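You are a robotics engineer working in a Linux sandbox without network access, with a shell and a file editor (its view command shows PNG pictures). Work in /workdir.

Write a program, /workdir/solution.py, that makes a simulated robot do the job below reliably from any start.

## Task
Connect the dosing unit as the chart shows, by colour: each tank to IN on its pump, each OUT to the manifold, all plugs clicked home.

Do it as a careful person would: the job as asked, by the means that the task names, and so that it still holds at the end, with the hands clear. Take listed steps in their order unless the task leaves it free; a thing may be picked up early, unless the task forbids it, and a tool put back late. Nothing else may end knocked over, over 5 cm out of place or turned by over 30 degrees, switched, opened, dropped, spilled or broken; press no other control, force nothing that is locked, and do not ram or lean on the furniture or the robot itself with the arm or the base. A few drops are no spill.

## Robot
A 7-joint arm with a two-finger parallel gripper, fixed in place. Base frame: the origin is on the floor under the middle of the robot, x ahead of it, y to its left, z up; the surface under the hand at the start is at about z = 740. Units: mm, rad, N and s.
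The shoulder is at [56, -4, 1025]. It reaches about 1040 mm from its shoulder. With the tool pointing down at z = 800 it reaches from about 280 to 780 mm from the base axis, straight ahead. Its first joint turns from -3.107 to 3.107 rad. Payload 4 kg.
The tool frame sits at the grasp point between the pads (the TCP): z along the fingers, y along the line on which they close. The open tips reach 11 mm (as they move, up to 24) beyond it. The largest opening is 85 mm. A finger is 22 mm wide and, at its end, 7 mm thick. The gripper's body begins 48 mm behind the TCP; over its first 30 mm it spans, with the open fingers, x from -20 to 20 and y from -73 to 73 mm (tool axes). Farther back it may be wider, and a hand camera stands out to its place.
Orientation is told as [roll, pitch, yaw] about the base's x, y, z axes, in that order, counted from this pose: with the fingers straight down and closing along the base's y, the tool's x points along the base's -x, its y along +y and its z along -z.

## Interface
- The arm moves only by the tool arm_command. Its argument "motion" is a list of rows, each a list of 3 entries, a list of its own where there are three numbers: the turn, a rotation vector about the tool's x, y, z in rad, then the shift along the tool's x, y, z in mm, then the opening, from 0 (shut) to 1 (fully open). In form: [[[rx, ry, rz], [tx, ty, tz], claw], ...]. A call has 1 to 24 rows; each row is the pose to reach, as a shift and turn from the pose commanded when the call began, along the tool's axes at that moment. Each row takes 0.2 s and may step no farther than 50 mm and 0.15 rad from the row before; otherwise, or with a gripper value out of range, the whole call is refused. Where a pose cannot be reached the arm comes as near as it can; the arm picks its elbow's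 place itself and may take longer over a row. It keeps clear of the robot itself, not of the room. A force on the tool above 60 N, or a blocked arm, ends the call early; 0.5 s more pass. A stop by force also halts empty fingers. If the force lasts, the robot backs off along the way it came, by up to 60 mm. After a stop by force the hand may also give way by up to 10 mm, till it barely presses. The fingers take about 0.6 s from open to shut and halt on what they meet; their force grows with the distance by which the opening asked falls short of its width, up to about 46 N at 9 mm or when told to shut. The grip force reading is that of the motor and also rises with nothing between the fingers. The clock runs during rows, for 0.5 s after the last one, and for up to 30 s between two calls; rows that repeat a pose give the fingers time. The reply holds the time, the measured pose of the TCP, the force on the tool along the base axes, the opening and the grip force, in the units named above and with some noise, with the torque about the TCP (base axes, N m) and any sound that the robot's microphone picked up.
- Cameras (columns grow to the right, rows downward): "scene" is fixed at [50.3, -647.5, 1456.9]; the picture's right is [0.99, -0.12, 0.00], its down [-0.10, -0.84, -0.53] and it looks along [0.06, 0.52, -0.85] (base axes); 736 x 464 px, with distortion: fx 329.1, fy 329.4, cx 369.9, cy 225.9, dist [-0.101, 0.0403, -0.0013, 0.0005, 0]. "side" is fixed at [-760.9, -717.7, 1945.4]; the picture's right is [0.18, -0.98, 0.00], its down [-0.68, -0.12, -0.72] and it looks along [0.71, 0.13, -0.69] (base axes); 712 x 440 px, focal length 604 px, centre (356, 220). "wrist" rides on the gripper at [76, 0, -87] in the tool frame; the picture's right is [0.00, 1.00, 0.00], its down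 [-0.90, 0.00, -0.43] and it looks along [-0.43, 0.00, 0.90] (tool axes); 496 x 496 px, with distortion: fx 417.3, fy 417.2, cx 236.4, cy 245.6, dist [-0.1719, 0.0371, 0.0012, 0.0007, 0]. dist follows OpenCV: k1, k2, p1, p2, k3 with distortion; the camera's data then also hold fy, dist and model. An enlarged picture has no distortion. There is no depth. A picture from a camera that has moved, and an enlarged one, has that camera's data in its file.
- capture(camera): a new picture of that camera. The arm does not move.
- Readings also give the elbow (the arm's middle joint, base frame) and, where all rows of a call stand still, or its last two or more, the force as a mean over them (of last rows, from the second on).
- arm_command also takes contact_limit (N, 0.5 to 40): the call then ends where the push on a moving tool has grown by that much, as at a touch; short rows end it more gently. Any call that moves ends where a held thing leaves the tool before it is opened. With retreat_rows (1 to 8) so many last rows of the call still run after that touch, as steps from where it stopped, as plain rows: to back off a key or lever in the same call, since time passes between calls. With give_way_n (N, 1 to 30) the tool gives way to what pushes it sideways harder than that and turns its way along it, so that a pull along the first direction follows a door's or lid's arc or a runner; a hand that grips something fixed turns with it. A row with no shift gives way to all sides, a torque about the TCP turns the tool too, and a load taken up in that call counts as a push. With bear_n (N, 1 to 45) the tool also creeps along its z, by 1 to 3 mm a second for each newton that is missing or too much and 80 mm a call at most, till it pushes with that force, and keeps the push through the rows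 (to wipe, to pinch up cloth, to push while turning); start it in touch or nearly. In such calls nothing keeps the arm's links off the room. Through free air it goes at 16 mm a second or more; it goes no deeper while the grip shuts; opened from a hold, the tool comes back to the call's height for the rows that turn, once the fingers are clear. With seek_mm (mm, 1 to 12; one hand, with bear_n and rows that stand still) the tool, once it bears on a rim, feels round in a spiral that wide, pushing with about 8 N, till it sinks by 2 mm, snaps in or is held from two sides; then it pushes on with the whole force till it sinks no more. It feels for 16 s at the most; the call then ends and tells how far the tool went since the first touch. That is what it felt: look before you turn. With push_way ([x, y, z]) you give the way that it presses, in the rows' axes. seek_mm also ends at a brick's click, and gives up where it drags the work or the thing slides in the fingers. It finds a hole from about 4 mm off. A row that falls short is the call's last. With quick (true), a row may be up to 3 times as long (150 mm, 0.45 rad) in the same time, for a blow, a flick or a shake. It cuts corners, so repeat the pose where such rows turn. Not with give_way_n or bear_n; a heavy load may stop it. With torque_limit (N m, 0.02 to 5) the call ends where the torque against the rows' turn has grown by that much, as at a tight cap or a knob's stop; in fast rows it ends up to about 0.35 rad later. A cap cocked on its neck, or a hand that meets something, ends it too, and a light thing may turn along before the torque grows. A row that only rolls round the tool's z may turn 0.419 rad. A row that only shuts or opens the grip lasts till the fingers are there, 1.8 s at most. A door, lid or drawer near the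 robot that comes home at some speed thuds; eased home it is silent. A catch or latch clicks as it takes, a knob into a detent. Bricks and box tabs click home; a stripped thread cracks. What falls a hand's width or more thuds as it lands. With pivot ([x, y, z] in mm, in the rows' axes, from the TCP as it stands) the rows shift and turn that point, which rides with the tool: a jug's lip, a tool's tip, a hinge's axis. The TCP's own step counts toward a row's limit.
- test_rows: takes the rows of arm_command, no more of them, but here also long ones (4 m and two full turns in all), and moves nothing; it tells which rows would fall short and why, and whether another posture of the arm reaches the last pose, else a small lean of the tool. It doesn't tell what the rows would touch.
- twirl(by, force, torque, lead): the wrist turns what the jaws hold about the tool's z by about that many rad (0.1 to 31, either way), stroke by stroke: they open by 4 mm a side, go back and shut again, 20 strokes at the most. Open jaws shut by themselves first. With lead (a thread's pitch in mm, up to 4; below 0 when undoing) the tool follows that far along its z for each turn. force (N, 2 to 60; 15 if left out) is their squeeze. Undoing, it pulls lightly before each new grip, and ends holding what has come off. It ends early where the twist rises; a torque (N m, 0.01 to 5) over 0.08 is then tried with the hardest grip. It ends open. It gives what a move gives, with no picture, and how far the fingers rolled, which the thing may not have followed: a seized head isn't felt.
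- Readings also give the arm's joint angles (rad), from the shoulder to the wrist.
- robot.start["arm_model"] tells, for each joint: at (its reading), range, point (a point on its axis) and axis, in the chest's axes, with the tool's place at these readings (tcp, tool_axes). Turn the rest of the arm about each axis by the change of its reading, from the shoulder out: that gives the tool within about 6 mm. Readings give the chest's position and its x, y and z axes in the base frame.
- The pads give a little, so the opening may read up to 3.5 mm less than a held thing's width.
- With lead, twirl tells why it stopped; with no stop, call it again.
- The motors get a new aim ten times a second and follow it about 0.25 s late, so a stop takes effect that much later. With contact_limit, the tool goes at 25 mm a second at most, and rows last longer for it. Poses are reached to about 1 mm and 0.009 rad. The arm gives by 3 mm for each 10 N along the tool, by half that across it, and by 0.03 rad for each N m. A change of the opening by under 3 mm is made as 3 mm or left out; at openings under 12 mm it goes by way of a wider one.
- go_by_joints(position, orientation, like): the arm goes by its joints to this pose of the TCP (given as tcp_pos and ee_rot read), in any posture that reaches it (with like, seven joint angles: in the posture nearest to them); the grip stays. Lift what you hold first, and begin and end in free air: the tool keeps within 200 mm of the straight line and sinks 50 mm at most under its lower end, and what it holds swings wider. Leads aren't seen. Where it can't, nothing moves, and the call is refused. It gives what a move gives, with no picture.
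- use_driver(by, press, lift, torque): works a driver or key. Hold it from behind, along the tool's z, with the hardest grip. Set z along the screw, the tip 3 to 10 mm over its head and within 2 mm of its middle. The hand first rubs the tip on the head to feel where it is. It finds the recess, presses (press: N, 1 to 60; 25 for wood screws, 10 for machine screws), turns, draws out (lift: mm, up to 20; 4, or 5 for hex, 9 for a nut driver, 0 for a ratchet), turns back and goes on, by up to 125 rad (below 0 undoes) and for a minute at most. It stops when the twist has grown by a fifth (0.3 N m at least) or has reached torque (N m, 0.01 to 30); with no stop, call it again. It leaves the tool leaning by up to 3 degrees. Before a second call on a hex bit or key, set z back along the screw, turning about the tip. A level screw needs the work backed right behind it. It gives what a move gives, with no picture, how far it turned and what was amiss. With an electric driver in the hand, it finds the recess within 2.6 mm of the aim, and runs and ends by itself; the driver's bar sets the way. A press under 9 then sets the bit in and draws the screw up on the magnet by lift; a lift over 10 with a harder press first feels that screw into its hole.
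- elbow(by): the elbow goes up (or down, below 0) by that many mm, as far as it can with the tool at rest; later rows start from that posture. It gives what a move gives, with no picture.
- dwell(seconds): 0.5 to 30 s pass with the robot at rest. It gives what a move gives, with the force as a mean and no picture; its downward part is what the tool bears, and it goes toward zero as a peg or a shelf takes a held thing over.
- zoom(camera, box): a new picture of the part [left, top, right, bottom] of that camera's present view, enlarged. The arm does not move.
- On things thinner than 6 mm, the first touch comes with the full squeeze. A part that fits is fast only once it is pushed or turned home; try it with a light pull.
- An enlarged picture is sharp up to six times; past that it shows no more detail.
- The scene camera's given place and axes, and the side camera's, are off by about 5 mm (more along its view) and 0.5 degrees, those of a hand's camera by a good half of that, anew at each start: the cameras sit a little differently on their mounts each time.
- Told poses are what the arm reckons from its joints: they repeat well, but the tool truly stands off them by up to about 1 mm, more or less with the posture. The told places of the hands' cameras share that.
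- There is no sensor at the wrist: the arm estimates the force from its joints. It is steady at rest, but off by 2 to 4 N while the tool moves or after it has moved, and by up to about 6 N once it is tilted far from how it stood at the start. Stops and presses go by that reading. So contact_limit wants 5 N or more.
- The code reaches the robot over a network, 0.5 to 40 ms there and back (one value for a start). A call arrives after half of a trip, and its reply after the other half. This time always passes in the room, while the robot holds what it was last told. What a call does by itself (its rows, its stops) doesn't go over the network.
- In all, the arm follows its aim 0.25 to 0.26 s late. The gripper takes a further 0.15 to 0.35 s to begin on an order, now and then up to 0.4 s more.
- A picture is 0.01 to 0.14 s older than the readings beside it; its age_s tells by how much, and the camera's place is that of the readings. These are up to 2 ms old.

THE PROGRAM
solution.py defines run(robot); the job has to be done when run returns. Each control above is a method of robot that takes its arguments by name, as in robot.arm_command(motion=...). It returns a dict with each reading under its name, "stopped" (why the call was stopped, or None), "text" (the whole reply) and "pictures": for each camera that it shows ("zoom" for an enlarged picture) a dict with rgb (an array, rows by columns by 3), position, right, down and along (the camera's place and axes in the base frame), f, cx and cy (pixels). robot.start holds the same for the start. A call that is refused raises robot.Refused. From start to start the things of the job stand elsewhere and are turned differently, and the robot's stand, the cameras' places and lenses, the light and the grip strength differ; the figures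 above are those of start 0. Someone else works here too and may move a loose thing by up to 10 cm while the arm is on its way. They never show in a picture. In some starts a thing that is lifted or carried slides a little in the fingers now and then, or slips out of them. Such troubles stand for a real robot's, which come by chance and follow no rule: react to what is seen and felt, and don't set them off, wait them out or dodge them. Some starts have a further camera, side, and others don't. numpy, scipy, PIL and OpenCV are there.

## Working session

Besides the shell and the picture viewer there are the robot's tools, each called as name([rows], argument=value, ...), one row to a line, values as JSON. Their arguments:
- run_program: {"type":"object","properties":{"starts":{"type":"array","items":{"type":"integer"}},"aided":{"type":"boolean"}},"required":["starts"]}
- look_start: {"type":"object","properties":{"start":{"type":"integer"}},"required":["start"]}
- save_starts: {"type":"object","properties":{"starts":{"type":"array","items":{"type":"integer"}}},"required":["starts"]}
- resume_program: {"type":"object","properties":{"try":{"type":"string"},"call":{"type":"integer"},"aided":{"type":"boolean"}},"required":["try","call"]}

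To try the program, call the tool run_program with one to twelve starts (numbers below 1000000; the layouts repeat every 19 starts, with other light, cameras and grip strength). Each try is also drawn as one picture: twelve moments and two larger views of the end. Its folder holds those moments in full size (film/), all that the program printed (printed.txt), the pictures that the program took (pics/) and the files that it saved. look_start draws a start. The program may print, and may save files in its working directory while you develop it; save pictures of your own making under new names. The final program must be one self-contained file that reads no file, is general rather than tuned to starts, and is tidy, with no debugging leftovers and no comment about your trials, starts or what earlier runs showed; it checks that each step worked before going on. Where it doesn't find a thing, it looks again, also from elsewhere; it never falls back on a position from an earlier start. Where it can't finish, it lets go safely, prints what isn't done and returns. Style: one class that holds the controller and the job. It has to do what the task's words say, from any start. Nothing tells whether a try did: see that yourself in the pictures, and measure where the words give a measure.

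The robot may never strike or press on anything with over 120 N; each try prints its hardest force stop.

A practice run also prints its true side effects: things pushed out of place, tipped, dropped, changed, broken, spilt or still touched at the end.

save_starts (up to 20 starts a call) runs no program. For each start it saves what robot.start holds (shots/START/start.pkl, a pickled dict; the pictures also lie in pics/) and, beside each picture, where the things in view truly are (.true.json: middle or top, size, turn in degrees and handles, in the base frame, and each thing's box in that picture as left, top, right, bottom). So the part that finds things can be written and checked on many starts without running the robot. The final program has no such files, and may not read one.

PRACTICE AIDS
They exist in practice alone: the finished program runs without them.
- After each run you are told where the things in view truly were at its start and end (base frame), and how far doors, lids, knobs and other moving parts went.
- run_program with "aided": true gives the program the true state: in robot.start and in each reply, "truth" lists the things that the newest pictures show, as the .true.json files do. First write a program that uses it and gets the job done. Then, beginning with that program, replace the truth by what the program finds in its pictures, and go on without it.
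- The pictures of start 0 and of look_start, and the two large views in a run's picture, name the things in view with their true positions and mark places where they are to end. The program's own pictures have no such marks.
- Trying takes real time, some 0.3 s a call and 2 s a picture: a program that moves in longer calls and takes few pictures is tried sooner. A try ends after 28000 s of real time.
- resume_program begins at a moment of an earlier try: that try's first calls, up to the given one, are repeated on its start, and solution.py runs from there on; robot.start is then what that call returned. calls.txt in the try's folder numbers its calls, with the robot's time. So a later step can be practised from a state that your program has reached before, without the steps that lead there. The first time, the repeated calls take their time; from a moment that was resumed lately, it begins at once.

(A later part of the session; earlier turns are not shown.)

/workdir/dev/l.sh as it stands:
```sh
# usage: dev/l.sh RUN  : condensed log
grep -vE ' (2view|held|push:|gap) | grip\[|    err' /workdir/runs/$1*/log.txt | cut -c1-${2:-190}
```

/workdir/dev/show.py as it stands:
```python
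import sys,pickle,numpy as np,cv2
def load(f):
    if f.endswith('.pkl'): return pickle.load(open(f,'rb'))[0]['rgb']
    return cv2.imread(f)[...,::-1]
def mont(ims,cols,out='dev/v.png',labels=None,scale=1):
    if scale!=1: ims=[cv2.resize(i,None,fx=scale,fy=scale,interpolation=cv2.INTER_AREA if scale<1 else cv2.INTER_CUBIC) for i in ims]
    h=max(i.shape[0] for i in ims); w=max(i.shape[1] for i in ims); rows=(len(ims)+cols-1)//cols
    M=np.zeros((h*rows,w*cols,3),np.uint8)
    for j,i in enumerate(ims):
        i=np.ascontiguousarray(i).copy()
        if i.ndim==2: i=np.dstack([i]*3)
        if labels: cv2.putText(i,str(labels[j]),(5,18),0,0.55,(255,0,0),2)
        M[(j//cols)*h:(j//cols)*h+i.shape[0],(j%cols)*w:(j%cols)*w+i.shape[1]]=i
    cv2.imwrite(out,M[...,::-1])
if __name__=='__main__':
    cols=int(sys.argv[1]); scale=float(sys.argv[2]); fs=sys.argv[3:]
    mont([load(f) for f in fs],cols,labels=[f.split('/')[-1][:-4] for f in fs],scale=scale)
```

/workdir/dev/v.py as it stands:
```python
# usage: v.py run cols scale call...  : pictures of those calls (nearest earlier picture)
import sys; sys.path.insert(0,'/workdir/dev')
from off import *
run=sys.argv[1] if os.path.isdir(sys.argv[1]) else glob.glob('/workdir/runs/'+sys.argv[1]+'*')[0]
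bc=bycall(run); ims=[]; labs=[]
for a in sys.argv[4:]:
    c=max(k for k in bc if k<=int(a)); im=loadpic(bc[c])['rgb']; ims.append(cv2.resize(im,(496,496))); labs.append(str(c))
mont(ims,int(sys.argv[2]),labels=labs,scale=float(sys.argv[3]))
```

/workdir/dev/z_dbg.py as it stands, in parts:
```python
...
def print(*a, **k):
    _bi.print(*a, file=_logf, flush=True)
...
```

View /workdir/dev/v.png

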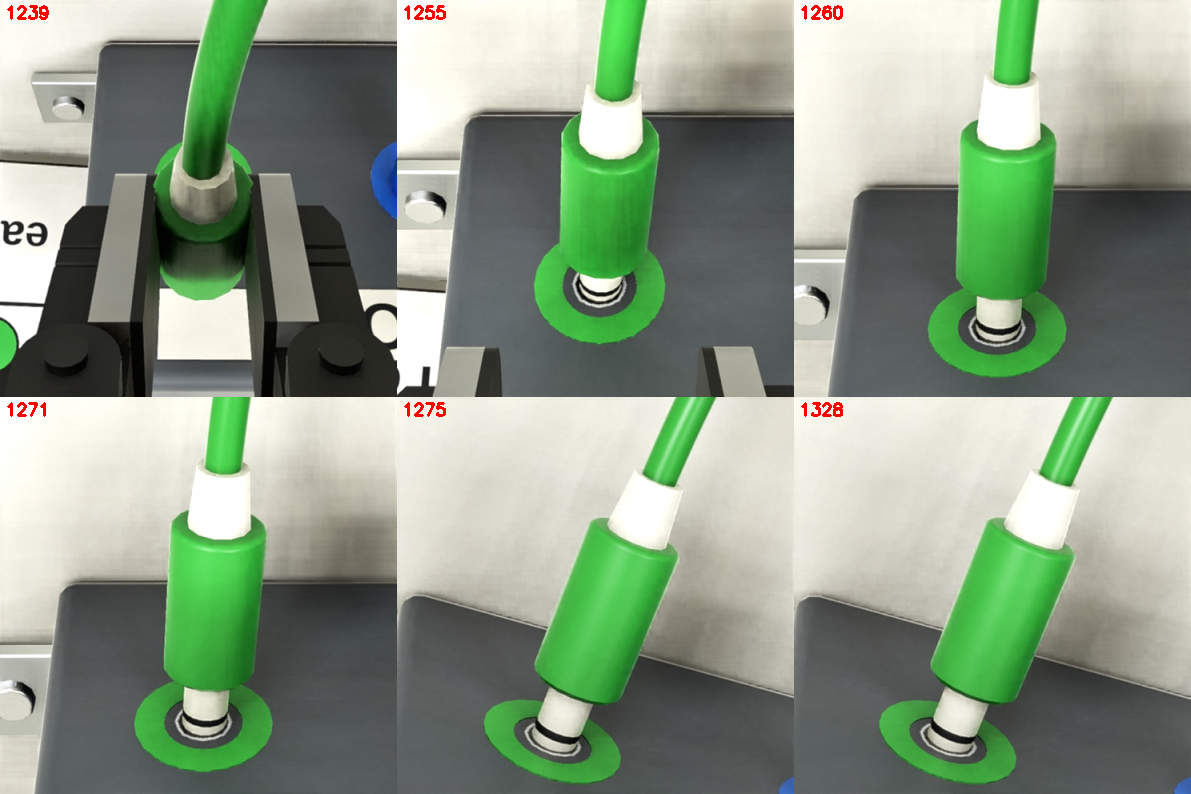

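```bash
cd /workdir && cat > dev/ps.py <<'E'
import glob,re,sys,numpy as np
for d in sorted(sum((glob.glob('runs/%s_*'%p) for p in sys.argv[1:]),[])):
    try: L=open(d+'/log.txt').read().split('\n')
    except: continue
    err=[l for l in L if l.strip().startswith('err')]
    firsts=[];snaps=[];prog=[];odd=[]
    for l in L:
        m=re.search(r'push: (.*)',l)
        if not m: continue
        parts=[p.split() for p in m.group(1).split('|')]
        v=[float(p[0]) for p in parts]
        sn=[i for i,p in enumerate(parts) if 'snap' in p]
        if sn and len(v)>3 and v[0]-v[min(2,len(v)-1)]>1.5: firsts.append(v[0]); snaps.append(v[sn[0]]); prog.append(v[0]-v[2])
        else: odd.append(l.strip())
    dz=[float(x) for x in re.findall(r'w16 lean32 dz (\S+)','\n'.join(L))]
    top=[float(x) for x in re.findall(r'side\)=\S+ (\S+)','\n'.join(L))]
    gap=[float(x) for x in re.findall(r'gap \w+ \w+ (-?\d\S*)','\n'.join(L))]
    if firsts: print(d[5:],err[-1].strip()[4:] if err else '','n',len(firsts),'first %.1f..%.1f snap %.1f minprog %.1f dz %.1f top %.1f gap %.1f..%.1f'%(min(firsts),max(firsts),np.median(snaps),min(prog),np.median(dz),np.median(top),min(gap),max(gap)))
    for o in odd: print('     ',o[:170])
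E
python3 dev/ps.py 032 023
```

```text
023_start78 [ 2.2 -1.3  0.6 -1.8 -1.3  6.5] bench 742.2 dist 660 facing 45 n 12 first 8.0..9.6 snap -1.4 minprog 5.1 dz -1.7 top 2.1 gap -0.5..1.8
023_start79 [ 3.3 -4.6  0.6 -2.5 -5.  -3.2] bench 740.2 dist 615 facing -0 n 9 first 7.1..12.7 snap 1.7 minprog 2.0 dz 0.0 top 0.8 gap 0.2..3.3
      #561 push: 15.6 F17 | 15.5 F10 | 15.5 F14 | 15.4 F-2
      #804 push: 16.4 F16 | 16.4 F9 | 16.3 F15 | 16.4 F-0
      #814 push: 14.3 F12 | 14.3 F10 | 14.4 F15 | 14.3 F-1
      #824 push: 15.8 F14 | 15.8 F12 | 15.8 F15 | 15.8 F0
      #834 push: 15.7 F13 | 15.6 F9 | 15.6 F15 | 15.9 F-0
      #978 push: 5.3 F-5 | 5.0 F11 | 4.4 F16 | 4.2 F21 | 4.0 F25 | 3.6 F30 | 3.5 F36 | 3.3 F41 | 3.2 F45 | 3.2 F1
      #1062 push: 13.9 F10 | 13.9 F10 | 13.8 F14 | 13.9 F-1
      #1072 push: 13.9 F10 | 13.8 F9 | 13.8 F13 | 13.7 F-0
      #1082 push: 14.2 F12 | 14.1 F9 | 14.2 F15 | 14.2 F-1
      #1092 push: 14.3 F9 | 14.3 F9 | 14.3 F14 | 14.1 F-1
      #1102 push: 13.8 F10 | 13.7 F8 | 13.8 F13 | 13.8 F-1
      #1112 push: 12.5 F8 | 12.4 F9 | 12.4 F15 | 12.4 F1
      #1187 push: 15.8 F12 | 15.8 F11 | 15.8 F14 | 15.6 F1
      #1197 push: 14.0 F10 | 13.9 F9 | 13.9 F14 | 13.8 F-1
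      #1207 push: 14.2 F12 | 14.2 F10 | 14.1 F17 | 13.8 F0
      #1217 push: 14.8 F12 | 14.8 F10 | 14.7 F14 | 14.7 F-1
      #1227 push: 12.9 F8 | 13.0 F9 | 12.9 F13 | 12.9 F-1
      #1237 push: 13.0 F9 | 12.9 F10 | 13.0 F14 | 12.8 F-0
023_start80 [ 0.1  0.6 -1.   2.4  6.2  7.9] bench 740.9 dist 659 facing 45 n 12 first 8.4..10.6 snap -1.4 minprog 4.7 dz -0.7 top 0.9 gap -0.8..0.8
023_start81 [-2.4  0.5 -2.2 -0.5  4.4 -2.3] bench 740.0 dist 661 facing 45 n 12 first 8.2..11.1 snap -0.6 minprog 4.4 dz -0.3 top 0.6 gap -0.5..1.9
023_start82 [ 0.4 -0.2 -0.5  1.3 -5.9  2.7] bench 740.6 dist 661 facing 45 n 5 first 8.2..9.8 snap -1.4 minprog 5.0 dz 0.0 top 0.4 gap -0.6..1.0
023_start83 [-0.1 -2.7  1.4 -2.1 -0.9 -5.3] bench 741.0 dist 660 facing 45 n 12 first 8.6..11.0 snap -0.8 minprog 4.6 dz -0.6 top 0.8 gap -0.4..1.0
023_start84 [ 1.5 -3.6  3.9  2.7 -4.2  5.1] bench 740.4 dist 564 facing -0 n 12 first 9.3..15.8 snap 1.9 minprog 2.2 dz -1.3 top 1.7 gap -0.6..2.3
      #451 push: 16.4 F16 | 16.4 F11 | 16.4 F16 | 16.0 F-2
      #461 push: 16.5 F17 | 16.5 F12 | 16.3 F16 | 16.5 F0
      #680 push: 16.6 F18 | 16.7 F11 | 16.7 F14 | 16.7 F-1
      #690 push: 17.5 F18 | 17.6 F11 | 17.5 F17 | 17.2 F1
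      #840 push: 16.8 F17 | 16.9 F11 | 16.9 F14 | 16.9 F1
      #850 push: 16.1 F15 | 16.0 F11 | 16.1 F13 | 16.4 F2
      #966 push: 17.7 F18 | 17.8 F11 | 17.8 F13 | 17.8 F-0
      #976 push: 17.0 F17 | 17.1 F8 | 17.0 F15 | 17.1 F-1
      #986 push: 15.8 F15 | 15.9 F10 | 15.8 F14 | 15.7 F-0
      #996 push: 15.6 F13 | 15.6 F10 | 15.7 F15 | 15.8 F-2
      #1064 push: 16.7 F15 | 16.8 F11 | 16.9 F14 | 16.8 F-1
      #1074 push: 17.1 F16 | 17.2 F9 | 17.0 F13 | 16.9 F-0
      #1124 push: 14.9 F13 | 14.9 F9 | 14.8 F14 | 14.7 F1
      #1134 push: 16.8 F15 | 16.8 F9 | 16.8 F13 | 16.7 F0
      #1144 push: 15.5 F12 | 15.5 F8 | 15.5 F13 | 15.6 F-1
      #1154 push: 17.0 F18 | 17.0 F12 | 17.1 F15 | 16.8 F1
      #1164 push: 13.9 F10 | 14.0 F10 | 13.9 F15 | 13.7 F-1
      #1174 push: 15.8 F13 | 15.9 F9 | 15.9 F14 | 15.7 F-0
      #1226 push: 16.5 F15 | 16.5 F10 | 16.5 F15 | 16.7 F2
      #1236 push: 15.4 F12 | 15.5 F10 | 15.4 F14 | 15.5 F1
      #1246 push: 15.3 F13 | 15.3 F9 | 15.2 F14 | 15.2 F0
      #1256 push: 16.2 F13 | 16.1 F11 | 16.1 F15 | 16.3 F-2
      #1266 push: 16.1 F14 | 16.1 F10 | 16.0 F16 | 15.9 F0
023_start85 [ 2.5  0.3 -4.7  6.6  3.6  2.7] bench 740.8 dist 559 facing 0 n 12 first 8.7..12.3 snap -0.7 minprog 4.6 dz -0.1 top 1.3 gap -0.7..1.4
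032_start86 [ 1.9  0.4  6.3  1.1  4.5 -3.1] bench 741.0 dist 660 facing 45 n 12 first 7.8..10.9 snap -2.1 minprog 4.5 dz -0.9 top 1.4 gap -0.7..0.7
032_start87 [ 1.6 -2.5 -1.4 -0.4 -2.1  4.7] bench 740.8 dist 559 facing -0 n 12 first 8.3..10.0 snap -1.2 minprog 4.9 dz -0.6 top 1.4 gap -0.9..2.2
032_start88 [ 4.2 -0.8  4.2  1.3  1.   2.3] bench 741.5 dist 610 facing 0 n 12 first 7.2..9.6 snap -2.4 minprog 5.0 dz -1.3 top 1.5 gap -1.2..1.0
032_start89 [ 0.4  1.2 -2.3 -4.8  4.7  0.6] bench 740.4 dist 610 facing 0 n 12 first 8.5..10.4 snap -0.7 minprog 4.9 dz -0.9 top 0.6 gap -0.7..2.0
032_start90 [-2.7 -0.6  8.3 -4.6 -1.1 -2.7] bench 741.0 dist 610 facing 0 n 12 first 7.4..11.0 snap -1.4 minprog 4.6 dz -1.1 top 1.1 gap -0.7..0.8
032_start91 [ 0.5  1.  -2.7 -0.6 -0.9  0.3] bench 741.0 dist 610 facing -0 n 12 first 8.9..11.1 snap 0.1 minprog 5.0 dz -0.8 top 0.9 gap -1.0..2.5
032_start92 [-0.7 -0.5 -6.7  0.7 -7.  -1.4] bench 740.9 dist 660 facing 45 n 12 first 9.1..10.6 snap -1.1 minprog 4.8 dz -0.5 top 1.1 gap -0.7..1.5
032_start93 [-0.1  3.3  2.  -2.   4.3  2.3] bench 741.0 dist 559 facing 0 n 12 first 7.6..9.3 snap -2.3 minprog 5.2 dz -1.0 top 0.8 gap -0.9..2.3
032_start94 [-1.1 -1.3  3.8 -4.6  2.3  1.9] bench 740.7 dist 661 facing 45 n 12 first 9.1..10.8 snap 0.1 minprog 4.5 dz -0.9 top 1.3 gap -0.7..1.6
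032_start95 [-0.6 -0.5  3.2 -2.   0.8 -0.5] bench 741.5 dist 660 facing -45 n 12 first 6.6..10.7 snap -0.9 minprog 4.6 dz -1.1 top 1.1 gap -0.9..1.7
032_start96 [-0.3  2.  -2.6  6.2  6.4  1.1] bench 741.7 dist 560 facing -0 n 11 first 7.7..9.9 snap -2.4 minprog 5.1 dz -2.9 top 2.9 gap -1.4..13.6
      #1251 push: 11.0 F7 | 11.0 F10 | 11.0 F16 | 10.9 F21 | 10.9 F25 | 10.0 F28 | 8.5 F29 | 7.1 F33 | -0.2 F27 | 1.8 F3
032_start97 [ 5.   4.4  4.1  2.1 -1.2 -3.1] bench 741.6 dist 659 facing 45 n 12 first 7.6..9.7 snap -1.5 minprog 4.9 dz -1.4 top 2.0 gap -1.1..1.0
```

```bash
cd /workdir && sh dev/l.sh 032_start93 170 | tail -n +1
```

```text
#10 t9 calibrate 
    #46 survey 4p: b14/172 b104/172 y152/57 y238/82 g296/85 g380/52 y418/135 y503/164 g543/79 g633/85 b702/62 b791/52
#47 t89 berth b[702, 63, 8]/7°>791 s0.88 link green OUT
    to g[807, 95, 8]/-24° s-4.91
    #88 survey 6p: b14/173 b104/172 y152/56 y238/82 g296/85 g379/51 y417/135 y503/164 g544/79 g633/85 b784/99 b883/136
#89 t230 berth b[884, 137, 8]/-23°>784 s0.85 link green OUT
    to g[807, 95, 8]/-24° s-4.91
    #130 survey 6p: b14/173 b105/172 y152/57 y238/82 g296/85 g380/52 y418/135 y503/164 g544/79 g633/84 b773/95 b896/144
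#131 t350 berth b[896, 144, 8]/-29°>773 s0.85 link green OUT
    to g[807, 95, 8]/-24° s-4.91
    #170 survey 6p: b14/172 b104/171 y152/56 y238/82 g296/85 g379/52 y417/135 y503/164 g543/79 g633/84 b778/94 b896/146
#171 t468 berth g[634, 85, 8]/-3°>543 s0.88 link green OUT
    to g[837, 95, 8]/-24° s-9.01
    #212 survey 6p: b14/172 b104/172 y152/57 y238/82 g296/85 g379/51 y417/135 y503/164 b777/96* g892/121 b898/139* g957/174
#213 t610 berth b[105, 172, 8]/0°>14 s0.96 link blue OUT
    to b[701, 95, 8]/-24° s-3.91
    #247 survey 3p: y152/56 y238/82 g296/86 g380/53 y418/135 y503/164 b769/93* b777/117 b808/147 g892/121 b898/140* g958/174
#248 t698 berth y[239, 83, 8]/-16°>152 s0.93 link yellow IN
    to y[-65, 95, 8]/24° s-0.23
    #285 survey 4p: y-137/131 y-54/99 g296/85 g380/52 y418/136 y503/164 b769/93* b776/117 b807/147 g891/121 b898/139* g957/174
#286 t806 berth b[898, 140, 8]/-33°>769 s0.92 link blue IN
    to b[111, 85, 8]/24° s-0.43
    #324 survey 4p: y-137/131 y-55/99 b-2/158 b110/92 g296/85 g380/52 y418/136 y503/164 b772/36 b838/135 g889/119 g913/135
#325 t906 berth y[418, 136, 8]/-18°>503 s0.91 link yellow OUT
    to y[525, 60, 8]/-35° s-0.48
    #364 survey 4p: y-137/131 y-54/99 b-3/157 b109/92 g296/86 g380/52 y551/105 y586/109 b771/36 b838/135 g889/119 g913/135
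#365 t1008 berth g[297, 86, 8]/22°>380 s0.85 link green IN
    to g[277, 60, 8]/24° s-1.95
   #369 REFUSED go_by_joints it found no way there; nothing moved from [337.5, -11.6, 1101.5] [-0.902, 0.396, -1.262, 1.527, -2.887, -1.81, -0.374] to [ 310.  -24. 1101.]
    #408 survey 5p: y-137/132 y-55/99 b-3/158 b109/92 g293/77 g360/48 y551/105 y586/109 b772/36 b838/135 g890/119 g913/135
    #411 inspect g[359, 48, 8]/18°>293 s0.94 crowd 0 crossed 0
#412 t1130 connect g[359, 48, 8]/18°>293 s0.94 green IN
    #450 survey 1p: b-1/165? b109/92 g297/67S y552/105 y589/113?
    #453 inspect g[297, 67, 8]/40°>S s0.97 crowd 0 crossed 0
#454 t1212 connect g[297, 67, 8]/40°>S s0.97 green tank
    #507 survey 5p: y-137/131 y-55/99 b-3/158 b109/92 y551/105 y586/109 b771/36 b838/135 g889/119 g913/135
    #510 inspect y[552, 106, 8]/-15°>586 s0.99 crowd 0 crossed 0
#511 t1312 plug_spots y[552, 106, 8]/-15°>586 s0.99 link yellow OUT yellow OUT
    spots y[532, 80, 8]/-45° s-0.33 y[522, 80, 8]/0° s-0.70
    #538 survey 3p: y-137/132 y-54/99 b-3/158 b109/92 y532/78 y585/112 b771/36 b837/135 g889/118 g912/135
    #543 inspect y[532, 79, 8]/-43°>585 s0.99 crowd 0 crossed 0
#544 t1402 connect y[532, 79, 8]/-43°>585 s0.99 yellow OUT
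    #585 survey 1p: y505/123S
    #588 inspect y[505, 123, 8]/-55°>S s0.97 crowd 0 crossed 0
#589 t1489 connect y[505, 123, 8]/-55°>S s0.97 yellow manifold
    #632 survey 3p: y-137/131 y-54/99 b-3/157 b109/91 b771/36 b838/135 g889/119 g912/135
    #635 inspect b[109, 91, 8]/28°>-3 s0.99 crowd 0 crossed 0
#636 t1573 connect b[109, 91, 8]/28°>-3 s0.99 blue IN
    #672 survey 1p: y-128/135? y-54/99 b195/119S
    #675 inspect b[195, 119, 8]/46°>S s0.99 crowd 140 crossed 0
#676 t1644 plug_spots b[195, 119, 8]/46°>S s0.99 link blue IN blue tank
    spots b[141, 110, 8]/59° s-1.20 b[161, 140, 8]/75° s-1.24
    #698 survey 1p: y-126/134? y-54/99 b149/105S
    #701 inspect b[149, 105, 8]/54°>S s0.98 crowd 0 crossed 0
#702 t1712 connect b[149, 105, 8]/54°>S s0.98 blue tank
   #703 REFUSED go_by_joints it found no way there; nothing moved from [468.7, 195.6, 1101.1] [0.197, 0.367, -0.382, 1.257, 0.133, 1.546, 2.583] to [ 445.  184. 1101.] [1
    #748 survey 3p: y-137/132 y-55/99 b771/36 b838/135 g889/118 g913/135
#749 t1804 berth b[838, 135, 8]/-76°>771 s0.97 link blue OUT
    to b[681, 85, 8]/-24° s-0.62
    #780 survey 3p: y-137/131 y-55/99 b801/159 b815/167 g889/118 g912/135
    #786 inspect b[802, 160, 8]/-48°>815 s0.77 crowd 252 crossed 0
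#787 t1917 plug_spots b[802, 160, 8]/-48°>815 s0.77 link blue OUT blue OUT
    spots b[772, 130, 8]/-29° s-0.30 b[792, 110, 8]/-29° s-0.68
    #811 survey 2p: y-137/132 y-55/99 b763/129 b832/162 g890/119 g913/135
#812 t1972 berth b[833, 162, 8]/-48°>763 s0.97 link blue OUT
    to b[681, 95, 8]/-24° s-0.54
    #844 survey 3p: y-137/132 y-55/99 b597/94 b638/85 g889/119 g912/135
#845 t2063 berth b[598, 94, 8]/11°>638 s0.94 link blue OUT
    to b[681, 95, 8]/-24° s-0.54
    #876 survey 3p: y-137/132 y-55/99 b620/85 b637/92 g890/119 g913/135
    #882 inspect b[620, 85, 8]/-3°>637 s0.78 crowd 252 crossed 0
#883 t2175 plug_spots b[620, 85, 8]/-3°>637 s0.78 link blue OUT blue OUT
    spots b[610, 120, 8]/-15° s-1.99 b[700, 80, 8]/-29° s-2.03
    #907 survey 3p: y-137/132 y-55/99 b610/118 b631/132 g890/118 g913/135
    #913 inspect b[610, 117, 8]/-21°>631 s0.99 crowd 72 crossed 0
#914 t2250 plug_spots b[610, 117, 8]/-21°>631 s0.99 link blue OUT blue OUT
    spots b[660, 60, 8]/-45° s-2.13 b[630, 80, 8]/-29° s-2.19
    #938 survey 3p: y-137/131 y-54/99 b643/58 b664/65 g889/119 g912/135
#939 t2305 berth b[644, 58, 8]/-32°>664 s0.77 link blue OUT
    to b[681, 95, 8]/-24° s-0.59
    #970 survey 3p: y-137/131 y-55/99 b641/87 b688/89 g889/119 g912/135
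    #976 inspect b[641, 87, 8]/0°>688 s1.00 crowd 0 crossed 0
#977 t2415 connect b[641, 87, 8]/0°>688 s1.00 blue OUT
    #1015 survey 1p: b560/150S
    #1018 inspect b[560, 150, 8]/-90°>S s0.99 crowd 16 crossed 0
#1019 t2478 plug_spots b[560, 150, 8]/-90°>S s0.99 link blue OUT blue manifold
    spots b[628, 130, 8]/-59° s-1.09 b[608, 160, 8]/-75° s-1.19
   #1035 go_by_joints heard=thud stopped=None F=[-0.1, 2.1, 1.9]
    #1043 survey 3p: b460/39S
    #1046 inspect b[460, 40, 8]/25°>S s0.53 crowd 184 crossed 40
#1047 t2541 plug_spots b[460, 40, 8]/25°>S s0.53 link blue OUT blue manifold
    spots b[528, 60, 8]/-15° s-0.37 b[548, 60, 8]/-45° s-0.68
Trying again: a hose is caught or lost: stopped in row 7: the force on the tool changed by as much as was asked; the commanded pose now lies on the row's line, as far alo
#1057 t2574 put_down 
    #1064 survey 1p: b509/72S
    #1067 inspect b[511, 72, 8]/-1°>S s0.77 crowd 0 crossed 0
#1068 t2599 connect b[511, 72, 8]/-1°>S s0.77 blue manifold
Trying again: the plug would not go into blue manifold.
#1092 t2632 put_down 
    #1117 survey 1p: b511/83S
    #1120 inspect b[513, 82, 8]/-2°>S s0.77 crowd 0 crossed 0
#1121 t2666 connect b[513, 82, 8]/-2°>S s0.77 blue manifold
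Trying again: the plug would not go into blue manifold.
#1144 t2699 put_down 
    #1169 survey 1p: b513/83S
    #1172 inspect b[514, 83, 8]/-2°>S s0.77 crowd 0 crossed 0
#1173 t2730 plug_spots b[514, 83, 8]/-2°>S s0.77 link blue OUT blue manifold
    spots b[528, 60, 8]/-15° s-0.16 b[528, 70, 8]/-45° s-0.41
Trying again: found no way to move a hose.
#1173 t2730 put_down 
    #1177 survey 1p: b513/83S
    #1180 inspect b[514, 83, 8]/-2°>S s0.77 crowd 0 crossed 0
#1181 t2738 plug_spots b[514, 83, 8]/-2°>S s0.77 link blue OUT blue manifold
    spots b[628, 130, 8]/-59° s-1.36 b[608, 160, 8]/-75° s-1.55
Trying again: found no way to move a hose.
#1181 t2738 put_down 
    #1185 survey 1p: b512/83S
    #1188 inspect b[514, 83, 8]/-2°>S s0.76 crowd 0 crossed 0
#1189 t2746 plug_spots b[514, 83, 8]/-2°>S s0.76 link blue OUT blue manifold
    spots b[628, 130, 8]/-59° s-1.36 b[608, 160, 8]/-75° s-1.55
Trying again: found no way to move a hose.
#1189 t2746 put_down 
    #1193 survey 1p: b513/83S
    #1196 inspect b[514, 83, 8]/-2°>S s0.77 crowd 0 crossed 0
#1197 t2754 plug_spots b[514, 83, 8]/-2°>S s0.77 link blue OUT blue manifold
    spots b[528, 60, 8]/-15° s-0.15 b[528, 70, 8]/-45° s-0.41
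Trying again: found no way to move a hose.
#1197 t2754 put_down 
    #1201 survey 1p: b512/83S
    #1204 inspect b[514, 83, 8]/-2°>S s0.78 crowd 0 crossed 0
#1205 t2762 plug_spots b[514, 83, 8]/-2°>S s0.78 link blue OUT blue manifold
    spots b[628, 130, 8]/-59° s-1.36 b[608, 160, 8]/-75° s-1.55
    #1225 survey 1p: b497/103S
    #1228 inspect b[497, 102, 8]/47°>S s1.00 crowd 0 crossed 90
#1229 t2812 plug_spots b[497, 102, 8]/47°>S s1.00 link blue OUT blue manifold
    spots b[528, 60, 8]/-15° s-0.28 b[528, 70, 8]/-45° s-0.54
    #1252 survey 1p: b483/61S
Trying again: a plug is no longer where it was seen.
#1256 t2877 put_down 
    #1260 survey 1p: b483/60S
    #1263 inspect b[483, 61, 8]/89°>S s0.00 crowd 137 crossed 160
#1264 t2884 plug_spots b[483, 61, 8]/89°>S s0.00 link blue OUT blue manifold
    spots b[548, 60, 8]/-15° s-0.95 b[558, 60, 8]/-45° s-1.08
Trying again: the fingers shut to 0.0 mm instead of 6 mm.
#1272 t2899 put_down 
    #1279 survey 1p: b473/58S
    #1282 inspect b[473, 58, 8]/89°>S s0.00 crowd 72 crossed 15
#1283 t2912 plug_spots b[473, 58, 8]/89°>S s0.00 link blue OUT blue manifold
    spots b[628, 140, 8]/-59° s-1.68 b[608, 160, 8]/-75° s-1.89
    #1321 survey 6p: b483/107S g890/118 g913/135
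    #1324 inspect b[483, 107, 8]/44°>S s0.99 crowd 0 crossed 95
#1325 t3012 plug_spots b[483, 107, 8]/44°>S s0.99 link blue OUT blue manifold
    spots b[528, 60, 8]/-15° s-0.35 b[528, 80, 8]/-45° s-0.59
Trying again: the fingers shut to 2.0 mm instead of 6 mm.
#1332 t3038 put_down 
    #1354 survey 6p: b392/101?S b459/-104?* b486/107* g889/119 g913/135
    #1357 inspect b[393, 101, 8]/125°>S s0.00 crowd 234 crossed 15
#1358 t3086 plug_spots b[393, 101, 8]/125°>S s0.00 link blue OUT blue manifold
    spots b[528, 60, 8]/-29° s-0.76 b[528, 60, 8]/0° s-1.27
Trying again: found no way to move a hose.
#1358 t3086 put_down 
    #1377 survey 6p: b486/107S g889/119 g912/135
    #1380 inspect b[486, 107, 8]/42°>S s1.00 crowd 0 crossed 95
#1381 t3114 plug_spots b[486, 107, 8]/42°>S s1.00 link blue OUT blue manifold
    spots b[528, 60, 8]/-15° s-0.34 b[528, 80, 8]/-45° s-0.59
Trying again: the fingers shut to 0.0 mm instead of 6 mm.
#1388 t3140 put_down 
    #1410 survey 6p: b485/106S g889/119 g912/135
    #1413 inspect b[485, 107, 8]/40°>S s1.00 crowd 0 crossed 95
#1414 t3187 plug_spots b[485, 107, 8]/40°>S s1.00 link blue OUT blue manifold
    spots b[528, 60, 8]/-15° s-0.34 b[528, 80, 8]/-45° s-0.58
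    #1450 survey 6p: b409/1?S b447/222 b464/98 g890/119 g912/135
    #1453 inspect b[410, 2, 8]/3°>S s0.00 crowd 112 crossed 0
#1454 t3288 plug_spots b[410, 2, 8]/3°>S s0.00 link blue OUT blue manifold
    spots b[528, 60, 8]/-15° s-0.68 b[538, 60, 8]/-45° s-0.99
Trying again: a hose is caught or lost: stopped in row 3: the force on the tool changed by as much as was asked; the commanded pose now lies on the row's line, as far alo
#1465 t3320 put_down 
    #1487 survey 6p: b429/138?S b474/101 b500/134 g889/118 g912/135
    #1490 inspect b[429, 138, 8]/-165°>S s0.00 crowd 133 crossed 20
#1491 t3360 plug_spots b[429, 138, 8]/-165°>S s0.00 link blue OUT blue manifold
    spots b[628, 130, 8]/-59° s-1.73 b[608, 160, 8]/-75° s-1.85
   #1493 REFUSED go_by_joints it found no way there; nothing moved from [572.1, 153.3, 1255.5] [0.337, 0.379, 0.312, 0.773, 2.803, -1.717, 0.572] to [ -42. -589. 1560.] [
Trying again: a hose is caught or lost: stopped in row 2: the force on the tool changed by as much as was asked; the commanded pose now lies on the row's line, as far alo
#1506 t3394 put_down 
    #1530 survey 6p: b425/140?S b444/191* b472/102* g889/119 g912/135
    #1533 inspect b[426, 141, 8]/-165°>S s0.00 crowd 194 crossed 25
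#1534 t3450 plug_spots b[426, 141, 8]/-165°>S s0.00 link blue OUT blue manifold
    spots b[528, 60, 8]/-15° s-0.68 b[528, 70, 8]/-45° s-0.96
Trying again: a hose is caught or lost: stopped in row 2: the force on the tool changed by as much as was asked; the commanded pose now lies on the row's line, as far alo
#1547 t3485 put_down 
    #1572 survey 6p: b317/-46?* b441/216* b470/102S g890/119 g913/135
    #1575 inspect b[470, 102, 8]/45°>S s0.99 crowd 0 crossed 0
#1576 t3531 connect b[470, 102, 8]/45°>S s0.99 blue manifold
    #1619 survey 3p: y-137/131 y-55/99 g890/119 g913/135
    #1622 inspect y[-55, 100, 8]/22°>-137 s0.99 crowd 0 crossed 0
#1623 t3618 connect y[-55, 100, 8]/22°>-137 s0.99 yellow IN
    #1660 survey 1p: y87/122S
    #1663 inspect y[88, 122, 8]/50°>S s0.98 crowd 0 crossed 0
#1664 t3678 connect y[88, 122, 8]/50°>S s0.98 yellow tank
    #1708 survey 2p: g889/119 g912/135
    #1711 inspect g[890, 118, 8]/-44°>912 s0.97 crowd 7 crossed 0
#1712 t3759 connect g[890, 118, 8]/-44°>912 s0.97 green OUT
    #1748 survey 1p: g720/135S
    #1751 inspect g[720, 135, 8]/-56°>S s0.93 crowd 0 crossed 0
#1752 t3821 connect g[720, 135, 8]/-56°>S s0.93 green manifold
All twelve plugs are home.
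END t3901 cpu 368 filled 12 home 12
```

```bash
cd /workdir && awk '/^#1019/,/^#1173/' runs/032_start93/log.txt | cut -c1-200 | grep -v survey; python3 dev/v.py 032_start93 4 0.75 1018 1046 1067 1073 1086 1120 1172 1228 1263 1324 1453 1575
```

```text
#1019 t2478 plug_spots b[560, 150, 8]/-90°>S s0.99 link blue OUT blue manifold
    spots b[628, 130, 8]/-59° s-1.09 b[608, 160, 8]/-75° s-1.19
    #1025 grip[557, 150, 25] w16 lean0 dz -0.9 width 15.7
   #1035 go_by_joints heard=thud stopped=None F=[-0.1, 2.1, 1.9]
    #1046 inspect b[460, 40, 8]/25°>S s0.53 crowd 184 crossed 40
#1047 t2541 plug_spots b[460, 40, 8]/25°>S s0.53 link blue OUT blue manifold
    spots b[528, 60, 8]/-15° s-0.37 b[548, 60, 8]/-45° s-0.68
    #1055 grip[459, 101, 25] w6 lean0 dz -0.5 width 4.5
Trying again: a hose is caught or lost: stopped in row 7: the force on the tool changed by as much as was asked; the commanded pose now lies on the row's line, as far along as the tool got.
#1057 t2574 put_down 
    #1067 inspect b[511, 72, 8]/-1°>S s0.77 crowd 0 crossed 0
#1068 t2599 connect b[511, 72, 8]/-1°>S s0.77 blue manifold
    #1074 2view b[511, 73, 16]/-2°>S s0.65 moved [-0.3  1.6  8.2] pitch -30
    #1079 grip[510, 88, 35] w16 lean32 dz -2.7 width 16.0
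    #1087 held NONE
Trying again: the plug would not go into blue manifold.
#1092 t2632 put_down 
    #1103 gap blue manifold None
    #1107 gap blue manifold None
    #1112 gap blue manifold None
    #1120 inspect b[513, 82, 8]/-2°>S s0.77 crowd 0 crossed 0
#1121 t2666 connect b[513, 82, 8]/-2°>S s0.77 blue manifold
    #1127 2view b[513, 84, 16]/-3°>S s0.61 moved [-0.3  1.6  7.7] pitch -31
    #1132 grip[512, 98, 35] w16 lean32 dz -2.6 width 16.0
    #1139 held NONE
Trying again: the plug would not go into blue manifold.
#1144 t2699 put_down 
    #1155 gap blue manifold None
    #1159 gap blue manifold None
    #1164 gap blue manifold None
    #1172 inspect b[514, 83, 8]/-2°>S s0.77 crowd 0 crossed 0
#1173 t2730 plug_spots b[514, 83, 8]/-2°>S s0.77 link blue OUT blue manifold
```

View /workdir/dev/v.png

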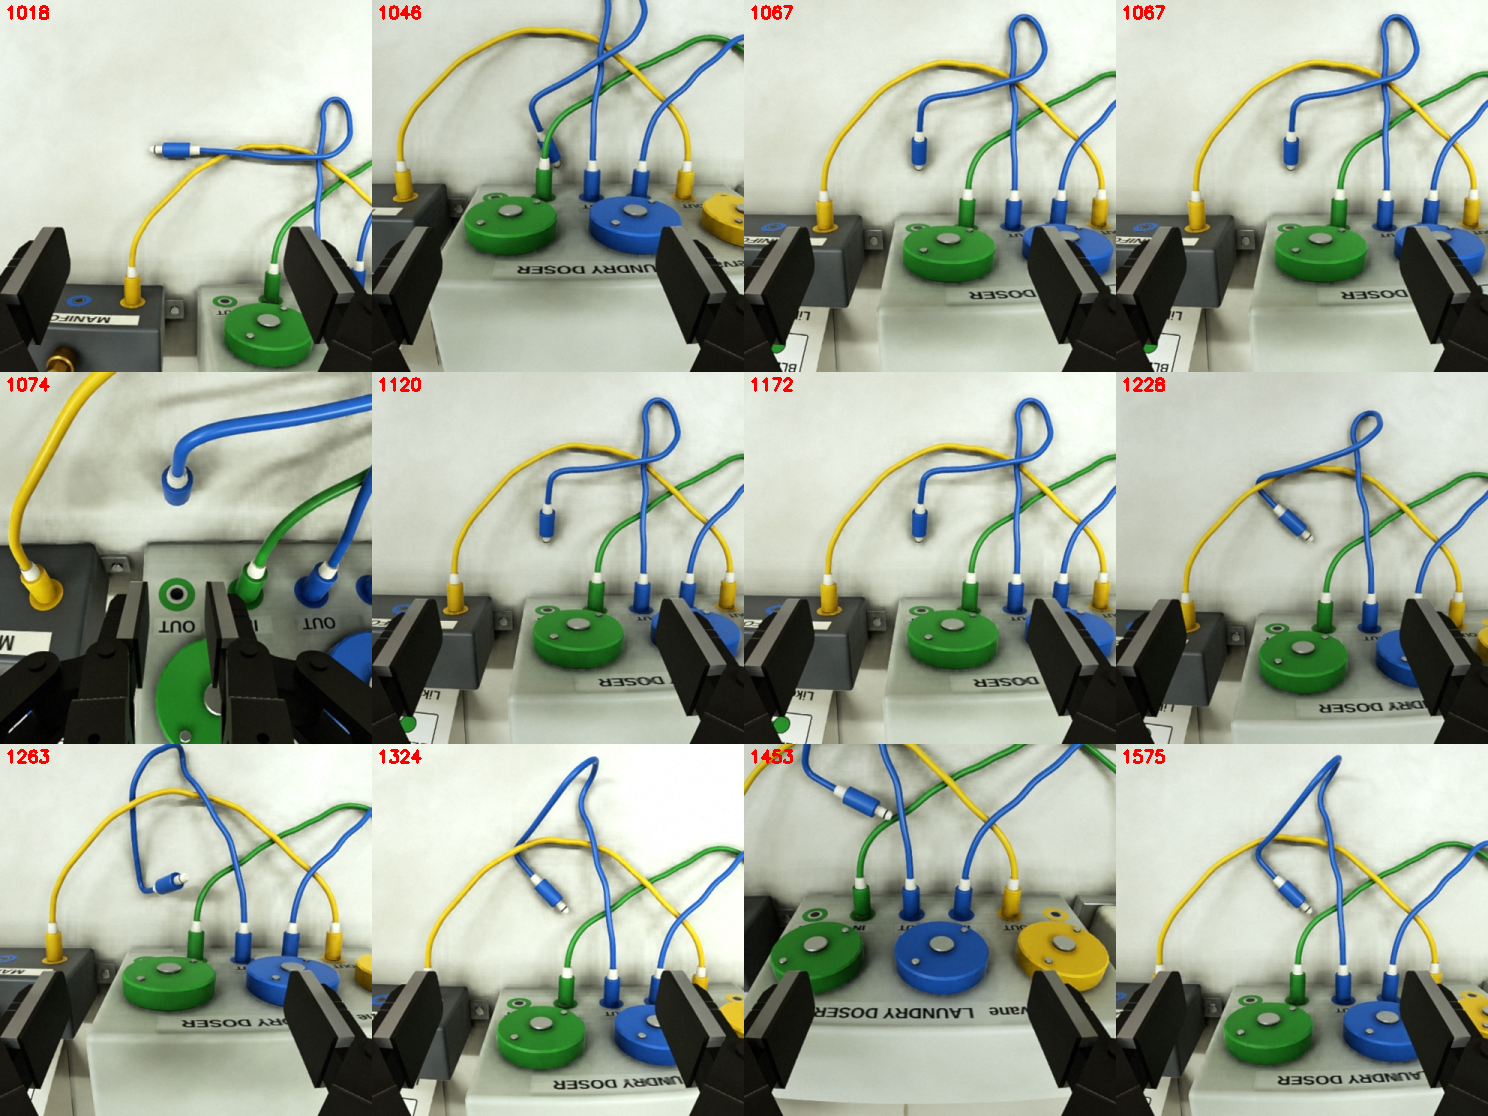

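```bash
cd /workdir && head -8 runs/032_start94/log.txt | cut -c1-200; head -12 runs/032_start94/calls.txt; sh dev/l.sh 032_start96 170 | sed -n '1,100p'; cat dev/off.py
```

```text
   #1 go_by_joints heard=None stopped=the arm was blocked (arm near the robot's body); the commanded pose is F=[0.3, -1.0, 0.6]
   #3 go_by_joints heard=None stopped=the arm was blocked (arm near the robot's body); the commanded pose is F=[-0.1, -1.6, 0.5]
#17 t18 calibrate 
    err [-1.1 -1.3  3.8 -4.6  2.3  1.9] bench 740.7 dist 661 facing 45
    #52 survey 4p: b9/108 b92/73 y239/69 y327/85 g370/128* y421/94 g445/117* y522/134 g555/33 g642/52 b733/99 b804/155
#53 t76 berth y[328, 85, 8]/-10°>239 s0.90 link yellow IN
    to y[-64, 95, 8]/24° s-0.23
    #62 grip[245, 271, 25] w6 lean0 dz -0.3 width 5.2
1 1.2 s go_by_joints
2 1.9 s arm_command
3 3.0 s go_by_joints
4 3.7 s arm_command
5 8.6 s go_by_joints
6 9.3 s arm_command
7 9.3 s capture
8 10.9 s go_by_joints
9 11.7 s arm_command
10 11.7 s capture
11 14.0 s go_by_joints
12 14.7 s arm_command
#22 t30 calibrate 
    #69 survey 6p: b0/199 b87/179 y223/95 y313/100 g376/102* y421/70* g488/176* y519/86* g573/95* g633/122* b747/81 b837/67
#70 t135 berth b[87, 179, 8]/12°>0 s0.96 link blue IN
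    to b[81, 75, 8]/24° s-0.94
    #104 survey 3p: b51/117 b88/88 y232/90 y313/102 g376/103* y421/72* g487/178* y519/88* g571/98* g632/124* b747/84 b835/66
#105 t242 berth b[748, 85, 8]/11°>835 s0.86 link blue OUT
    to b[701, 95, 8]/-24° s-0.30
    #138 survey 4p: b52/118 b88/88 y232/90 y313/102 g377/103* y421/72* g488/178* y519/88* g572/98* g634/122* b659/94 b782/135
#139 t355 berth y[314, 103, 8]/-7°>232 s0.91 link yellow IN
    to y[-65, 95, 8]/24° s-0.23
    #175 survey 4p: y-132/124 y-59/101 b52/118 b88/87 g376/104* y421/72* g487/178* y519/88* g571/99* g634/123* b658/94 b781/136
#176 t472 berth g[376, 105, 8]/-23°>487 s0.79 link green IN
    to g[297, 60, 8]/24° s-3.27
    #211 survey 4p: y-132/123 y-59/101 b52/118 b88/86 g190/104 g203/98 y435/78* y521/88* g571/98* g634/122* b659/94 b782/136
#212 t578 berth g[635, 122, 8]/-27°>571 s0.82 link green OUT
    to g[847, 95, 8]/-24° s-5.87
    #247 survey 4p: y-132/123 y-59/101 b52/117 b88/87 g190/103 g203/98 y443/87 y550/80 b659/94 b782/136 g901/119 g976/186
#248 t690 berth y[443, 88, 8]/14°>550 s0.91 link yellow OUT
    to y[505, 80, 8]/-34° s-0.67
    #281 survey 4p: y-132/123 y-59/101 b52/118 b88/87 g190/104 g203/98 y526/94 y578/141 b659/94 b782/135 g902/119 g977/186
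    #284 inspect g[203, 98, 8]/32°>190 s0.69 crowd 252 crossed 0
#285 t816 plug_spots g[203, 98, 8]/32°>190 s0.69 link green IN green IN
    spots g[233, 70, 8]/45° s-0.81 g[253, 90, 8]/45° s-1.46
    #319 survey 5p: y-132/124 y-59/101 b52/118 b88/86 g195/121 g234/71 y526/94 y578/141 b659/94 b782/135 g902/119 g976/187
#320 t916 berth g[196, 122, 8]/70°>234 s0.85 link green IN
    to g[297, 60, 8]/24° s-3.27
    #357 survey 5p: y-132/124 y-59/101 b52/118 b88/87 g152/156 g158/142 y526/94 y578/141 b659/95 b782/136 g901/119 g976/187
#358 t1021 berth g[153, 156, 8]/58°>158 s0.70 link green IN
    to g[297, 60, 8]/24° s-3.13
    #398 survey 5p: y-132/123 y-59/101 b52/118 b88/86 g150/155 g164/143 y525/94 y578/141 b658/94 b782/136 g902/119 g977/186
#399 t1135 berth g[151, 156, 8]/65°>164 s0.75 link green IN
    to g[297, 60, 8]/24° s-3.27
    #439 survey 5p: y-132/124 y-59/101 b52/118 b88/87 g157/159 g160/142 y525/94 y578/141 b659/94 b782/135 g902/119 g977/187
    #444 inspect g[160, 142, 8]/57°>157 s0.75 crowd 252 crossed 0
#445 t1264 plug_spots g[160, 142, 8]/57°>157 s0.75 link green IN green IN
    spots g[180, 110, 8]/59° s-1.49 g[160, 80, 8]/-15° s-1.71
    #477 survey 5p: y-132/124 y-59/101 b52/117 b89/87 g164/159 g176/113 y525/94 y578/141 b659/94 b782/136 g901/119 g976/187
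#478 t1359 berth g[164, 160, 8]/83°>176 s0.87 link green IN
    to g[297, 60, 8]/24° s-3.18
   #498 go_by_joints heard=thud stopped=None F=[1.3, 0.3, 0.1]
    #516 survey 4p: y-134/122 y-61/100 b50/117 b87/87 g359/45 g399/51 y526/92 y578/139 b659/92 b783/134 g903/118 g978/186
    #519 inspect g[359, 46, 8]/2°>399 s0.79 crowd 0 crossed 0
#520 t1466 connect g[359, 46, 8]/2°>399 s0.79 green IN
    #558 survey 1p: b52/118 b92/93? g424/28S y525/95* y579/147?*
    #561 inspect g[425, 29, 8]/6°>S s0.84 crowd 0 crossed 0
#562 t1536 plug_spots g[425, 29, 8]/6°>S s0.84 link green IN green tank
    spots g[405, 60, 8]/29° s-0.21 g[405, 90, 8]/29° s-0.32
Trying again: the fingers shut to 8.1 mm instead of 6 mm.
#571 t1551 put_down 
    #580 survey 1p: g425/28S y525/94* y577/147?*
    #583 inspect g[426, 29, 8]/5°>S s0.83 crowd 0 crossed 0
#584 t1570 plug_spots g[426, 29, 8]/5°>S s0.83 link green IN green tank
    spots g[405, 60, 8]/29° s-0.21 g[405, 90, 8]/29° s-0.32
    #604 survey 1p: b52/118 b58/118? g396/25S y525/94* y577/146?*
    #607 inspect g[397, 27, 8]/24°>S s0.85 crowd 0 crossed 0
#608 t1612 plug_spots g[397, 27, 8]/24°>S s0.85 link green IN green tank
    spots g[385, 60, 8]/15° s-0.18 g[405, 80, 8]/29° s-0.27
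Trying again: the fingers shut to 8.4 mm instead of 6 mm.
#617 t1628 put_down 
    #626 survey 1p: b52/118 b91/93? g397/25S y525/95* y576/146?*
    #629 inspect g[398, 27, 8]/22°>S s0.83 crowd 0 crossed 0
#630 t1648 plug_spots g[398, 27, 8]/22°>S s0.83 link green IN green tank
    spots g[385, 60, 8]/15° s-0.19 g[405, 80, 8]/29° s-0.27
    #649 survey 1p: b52/118 b89/95? g362/48S y525/95* y579/146?*
    #652 inspect g[363, 49, 8]/36°>S s0.88 crowd 0 crossed 0
#653 t1688 connect g[363, 49, 8]/36°>S s0.88 green tank
    #702 survey 5p: y-134/124 y-61/101 b50/116 b87/87 y526/92 y578/139 b659/92 b783/134 g903/118 g978/185
    #705 inspect y[526, 93, 8]/-45°>578 s0.94 crowd 0 crossed 0
#706 t1786 connect y[526, 93, 8]/-45°>578 s0.94 yellow OUT
    #744 survey 1p: y530/138S b659/95 b782/141?
    #747 inspect y[530, 138, 8]/-60°>S s0.93 crowd 0 crossed 0
#748 t1856 connect y[530, 138, 8]/-60°>S s0.93 yellow manifold
   #764 REFUSED go_by_joints it found no way there; nothing moved from [447.7, -275.4, 844.4] [-1.276, 0.63, -0.763, 2.246, -1.03, -0.297, -1.745] to [ 459. -293.  845.] 
    #796 survey 3p: y-132/123 y-59/101 b51/117 b88/87 b659/95 b782/136 g902/119 g976/186
#797 t1954 berth b[89, 87, 8]/20°>51 s0.93 link blue IN
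    to b[111, 75, 8]/24° s-1.64
    #830 survey 4p: y-132/124 y-59/102 b72/92 b134/69 b659/94 b782/136 g902/119 g976/186
    #835 inspect b[135, 70, 8]/16°>72 s0.98 crowd 0 crossed 0
#836 t2060 connect b[135, 70, 8]/16°>72 s0.98 blue IN
    #877 survey 1p: y-134/129? y-59/101 b220/92S
    #880 inspect b[221, 91, 8]/42°>S s0.82 crowd 173 crossed 75
#881 t2146 plug_spots b[221, 91, 8]/42°>S s0.82 link blue IN blue tank
    spots b[241, 60, 8]/45° s-0.41 b[281, 60, 8]/29° s-0.69
    #901 survey 1p: y-135/129? y-59/101 b304/28S
    #904 inspect b[304, 29, 8]/6°>S s0.85 crowd 29 crossed 0
#905 t2218 plug_spots b[304, 29, 8]/6°>S s0.85 link blue IN blue tank
    spots b[141, 110, 8]/59° s-1.83 b[181, 160, 8]/75° s-1.88
Trying again: the fingers came down on something.
#915 t2243 put_down 
    #922 survey 1p: y-108/117? y-58/100 b305/26S
    #925 inspect b[306, 27, 8]/5°>S s0.85 crowd 0 crossed 0
#926 t2259 plug_spots b[306, 27, 8]/5°>S s0.85 link blue IN blue tank
    spots b[281, 60, 8]/29° s-0.66 b[251, 60, 8]/45° s-1.43
    #947 survey 1p: b274/51S
    #950 inspect b[275, 51, 8]/21°>S s0.94 crowd 0 crossed 0
#951 t2322 connect b[275, 51, 8]/21°>S s0.94 blue tank
    #1000 survey 4p: y-132/124 y-59/101 b659/95 b782/136 g902/119 g976/186
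    #1003 inspect b[660, 93, 8]/-14°>782 s0.99 crowd 0 crossed 0
#1004 t2431 connect b[660, 93, 8]/-14°>782 s0.99 blue OUT
    #1042 survey 1p: b627/128S
import sys,json,glob,pickle,os,re; sys.path.insert(0,'/workdir/dev'); sys.path.insert(0,'/workdir')
import numpy as np, cv2
from show import mont
import types
S=types.ModuleType('S'); sys.modules['S']=S
exec(compile(''.join(open(f).read() for f in sorted(glob.glob('/workdir/src/*.py'))),'solution.py','exec'),S.__dict__)
np.set_printoptions(precision=2, suppress=True, linewidth=170)
class Fake:
    def __init__(s,start): s.start=start
def loadpic(f):
    d=json.load(open(f[:-4]+'.json')); d={k:(np.array(v) if isinstance(v,list) else v) for k,v in d.items()}
    d['rgb']=cv2.imread(f)[...,::-1].copy(); d['name']=os.path.basename(f); return d
def pics(run,kind=''):
    fs=[f for f in glob.glob(run+'/pics/*.png') if ('wrist' in f or 'zoom' in f) and '/000_' not in f and kind in f]
    return sorted(fs,key=lambda f:int(os.path.basename(f).split('_')[0]))
def load(run,call=0):
    """job as saved at the last dump at or before call (first dump if none)"""
    n=int(re.search(r'start(\d+)',run).group(1))
    st=pickle.load(open(f'/workdir/shots/{n%19}/start.pkl','rb'))
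    st['pictures']['wrist']=loadpic(run+'/pics/000_wrist.png')
    job=S.DosingJob(Fake(st))
    ds=sorted(glob.glob(run+'/job*.pkl')); ok=[f for f in ds if f.endswith('job.pkl') or int(f[-8:-4])<=call] or ds[:1]
    if ok:
        d=pickle.load(open(ok[-1],'rb')); socks=d.pop('sockets'); job.__dict__.update(d)
        job.sockets=[S.Socket(**s) if isinstance(s,dict) else S.Socket(*s) for s in socks]; job.links=[]
        for i,s in enumerate(job.sockets): s.partner=job.sockets[i^1]
        job.plan_links()
    return job,pics(run)
def bycall(run):
    """call number -> picture file"""
    cs=[int(l.split()[0]) for l in open(run+'/calls.txt') if l.split()[-1] in('capture','zoom')]
    ps=pics(run)
    return dict(zip(cs[len(cs)-len(ps):] if len(ps)<len(cs) else cs,ps))
def toolpose(job,p):
    A=np.column_stack([job.camera_axes[k] for k in('right','down','along')])
    return A
def truth(run):
    n=int(re.search(r'start(\d+)',run).group(1))
    return json.load(open(f'/workdir/shots/{n%19}/pics/000_side.true.json'))['things']
```

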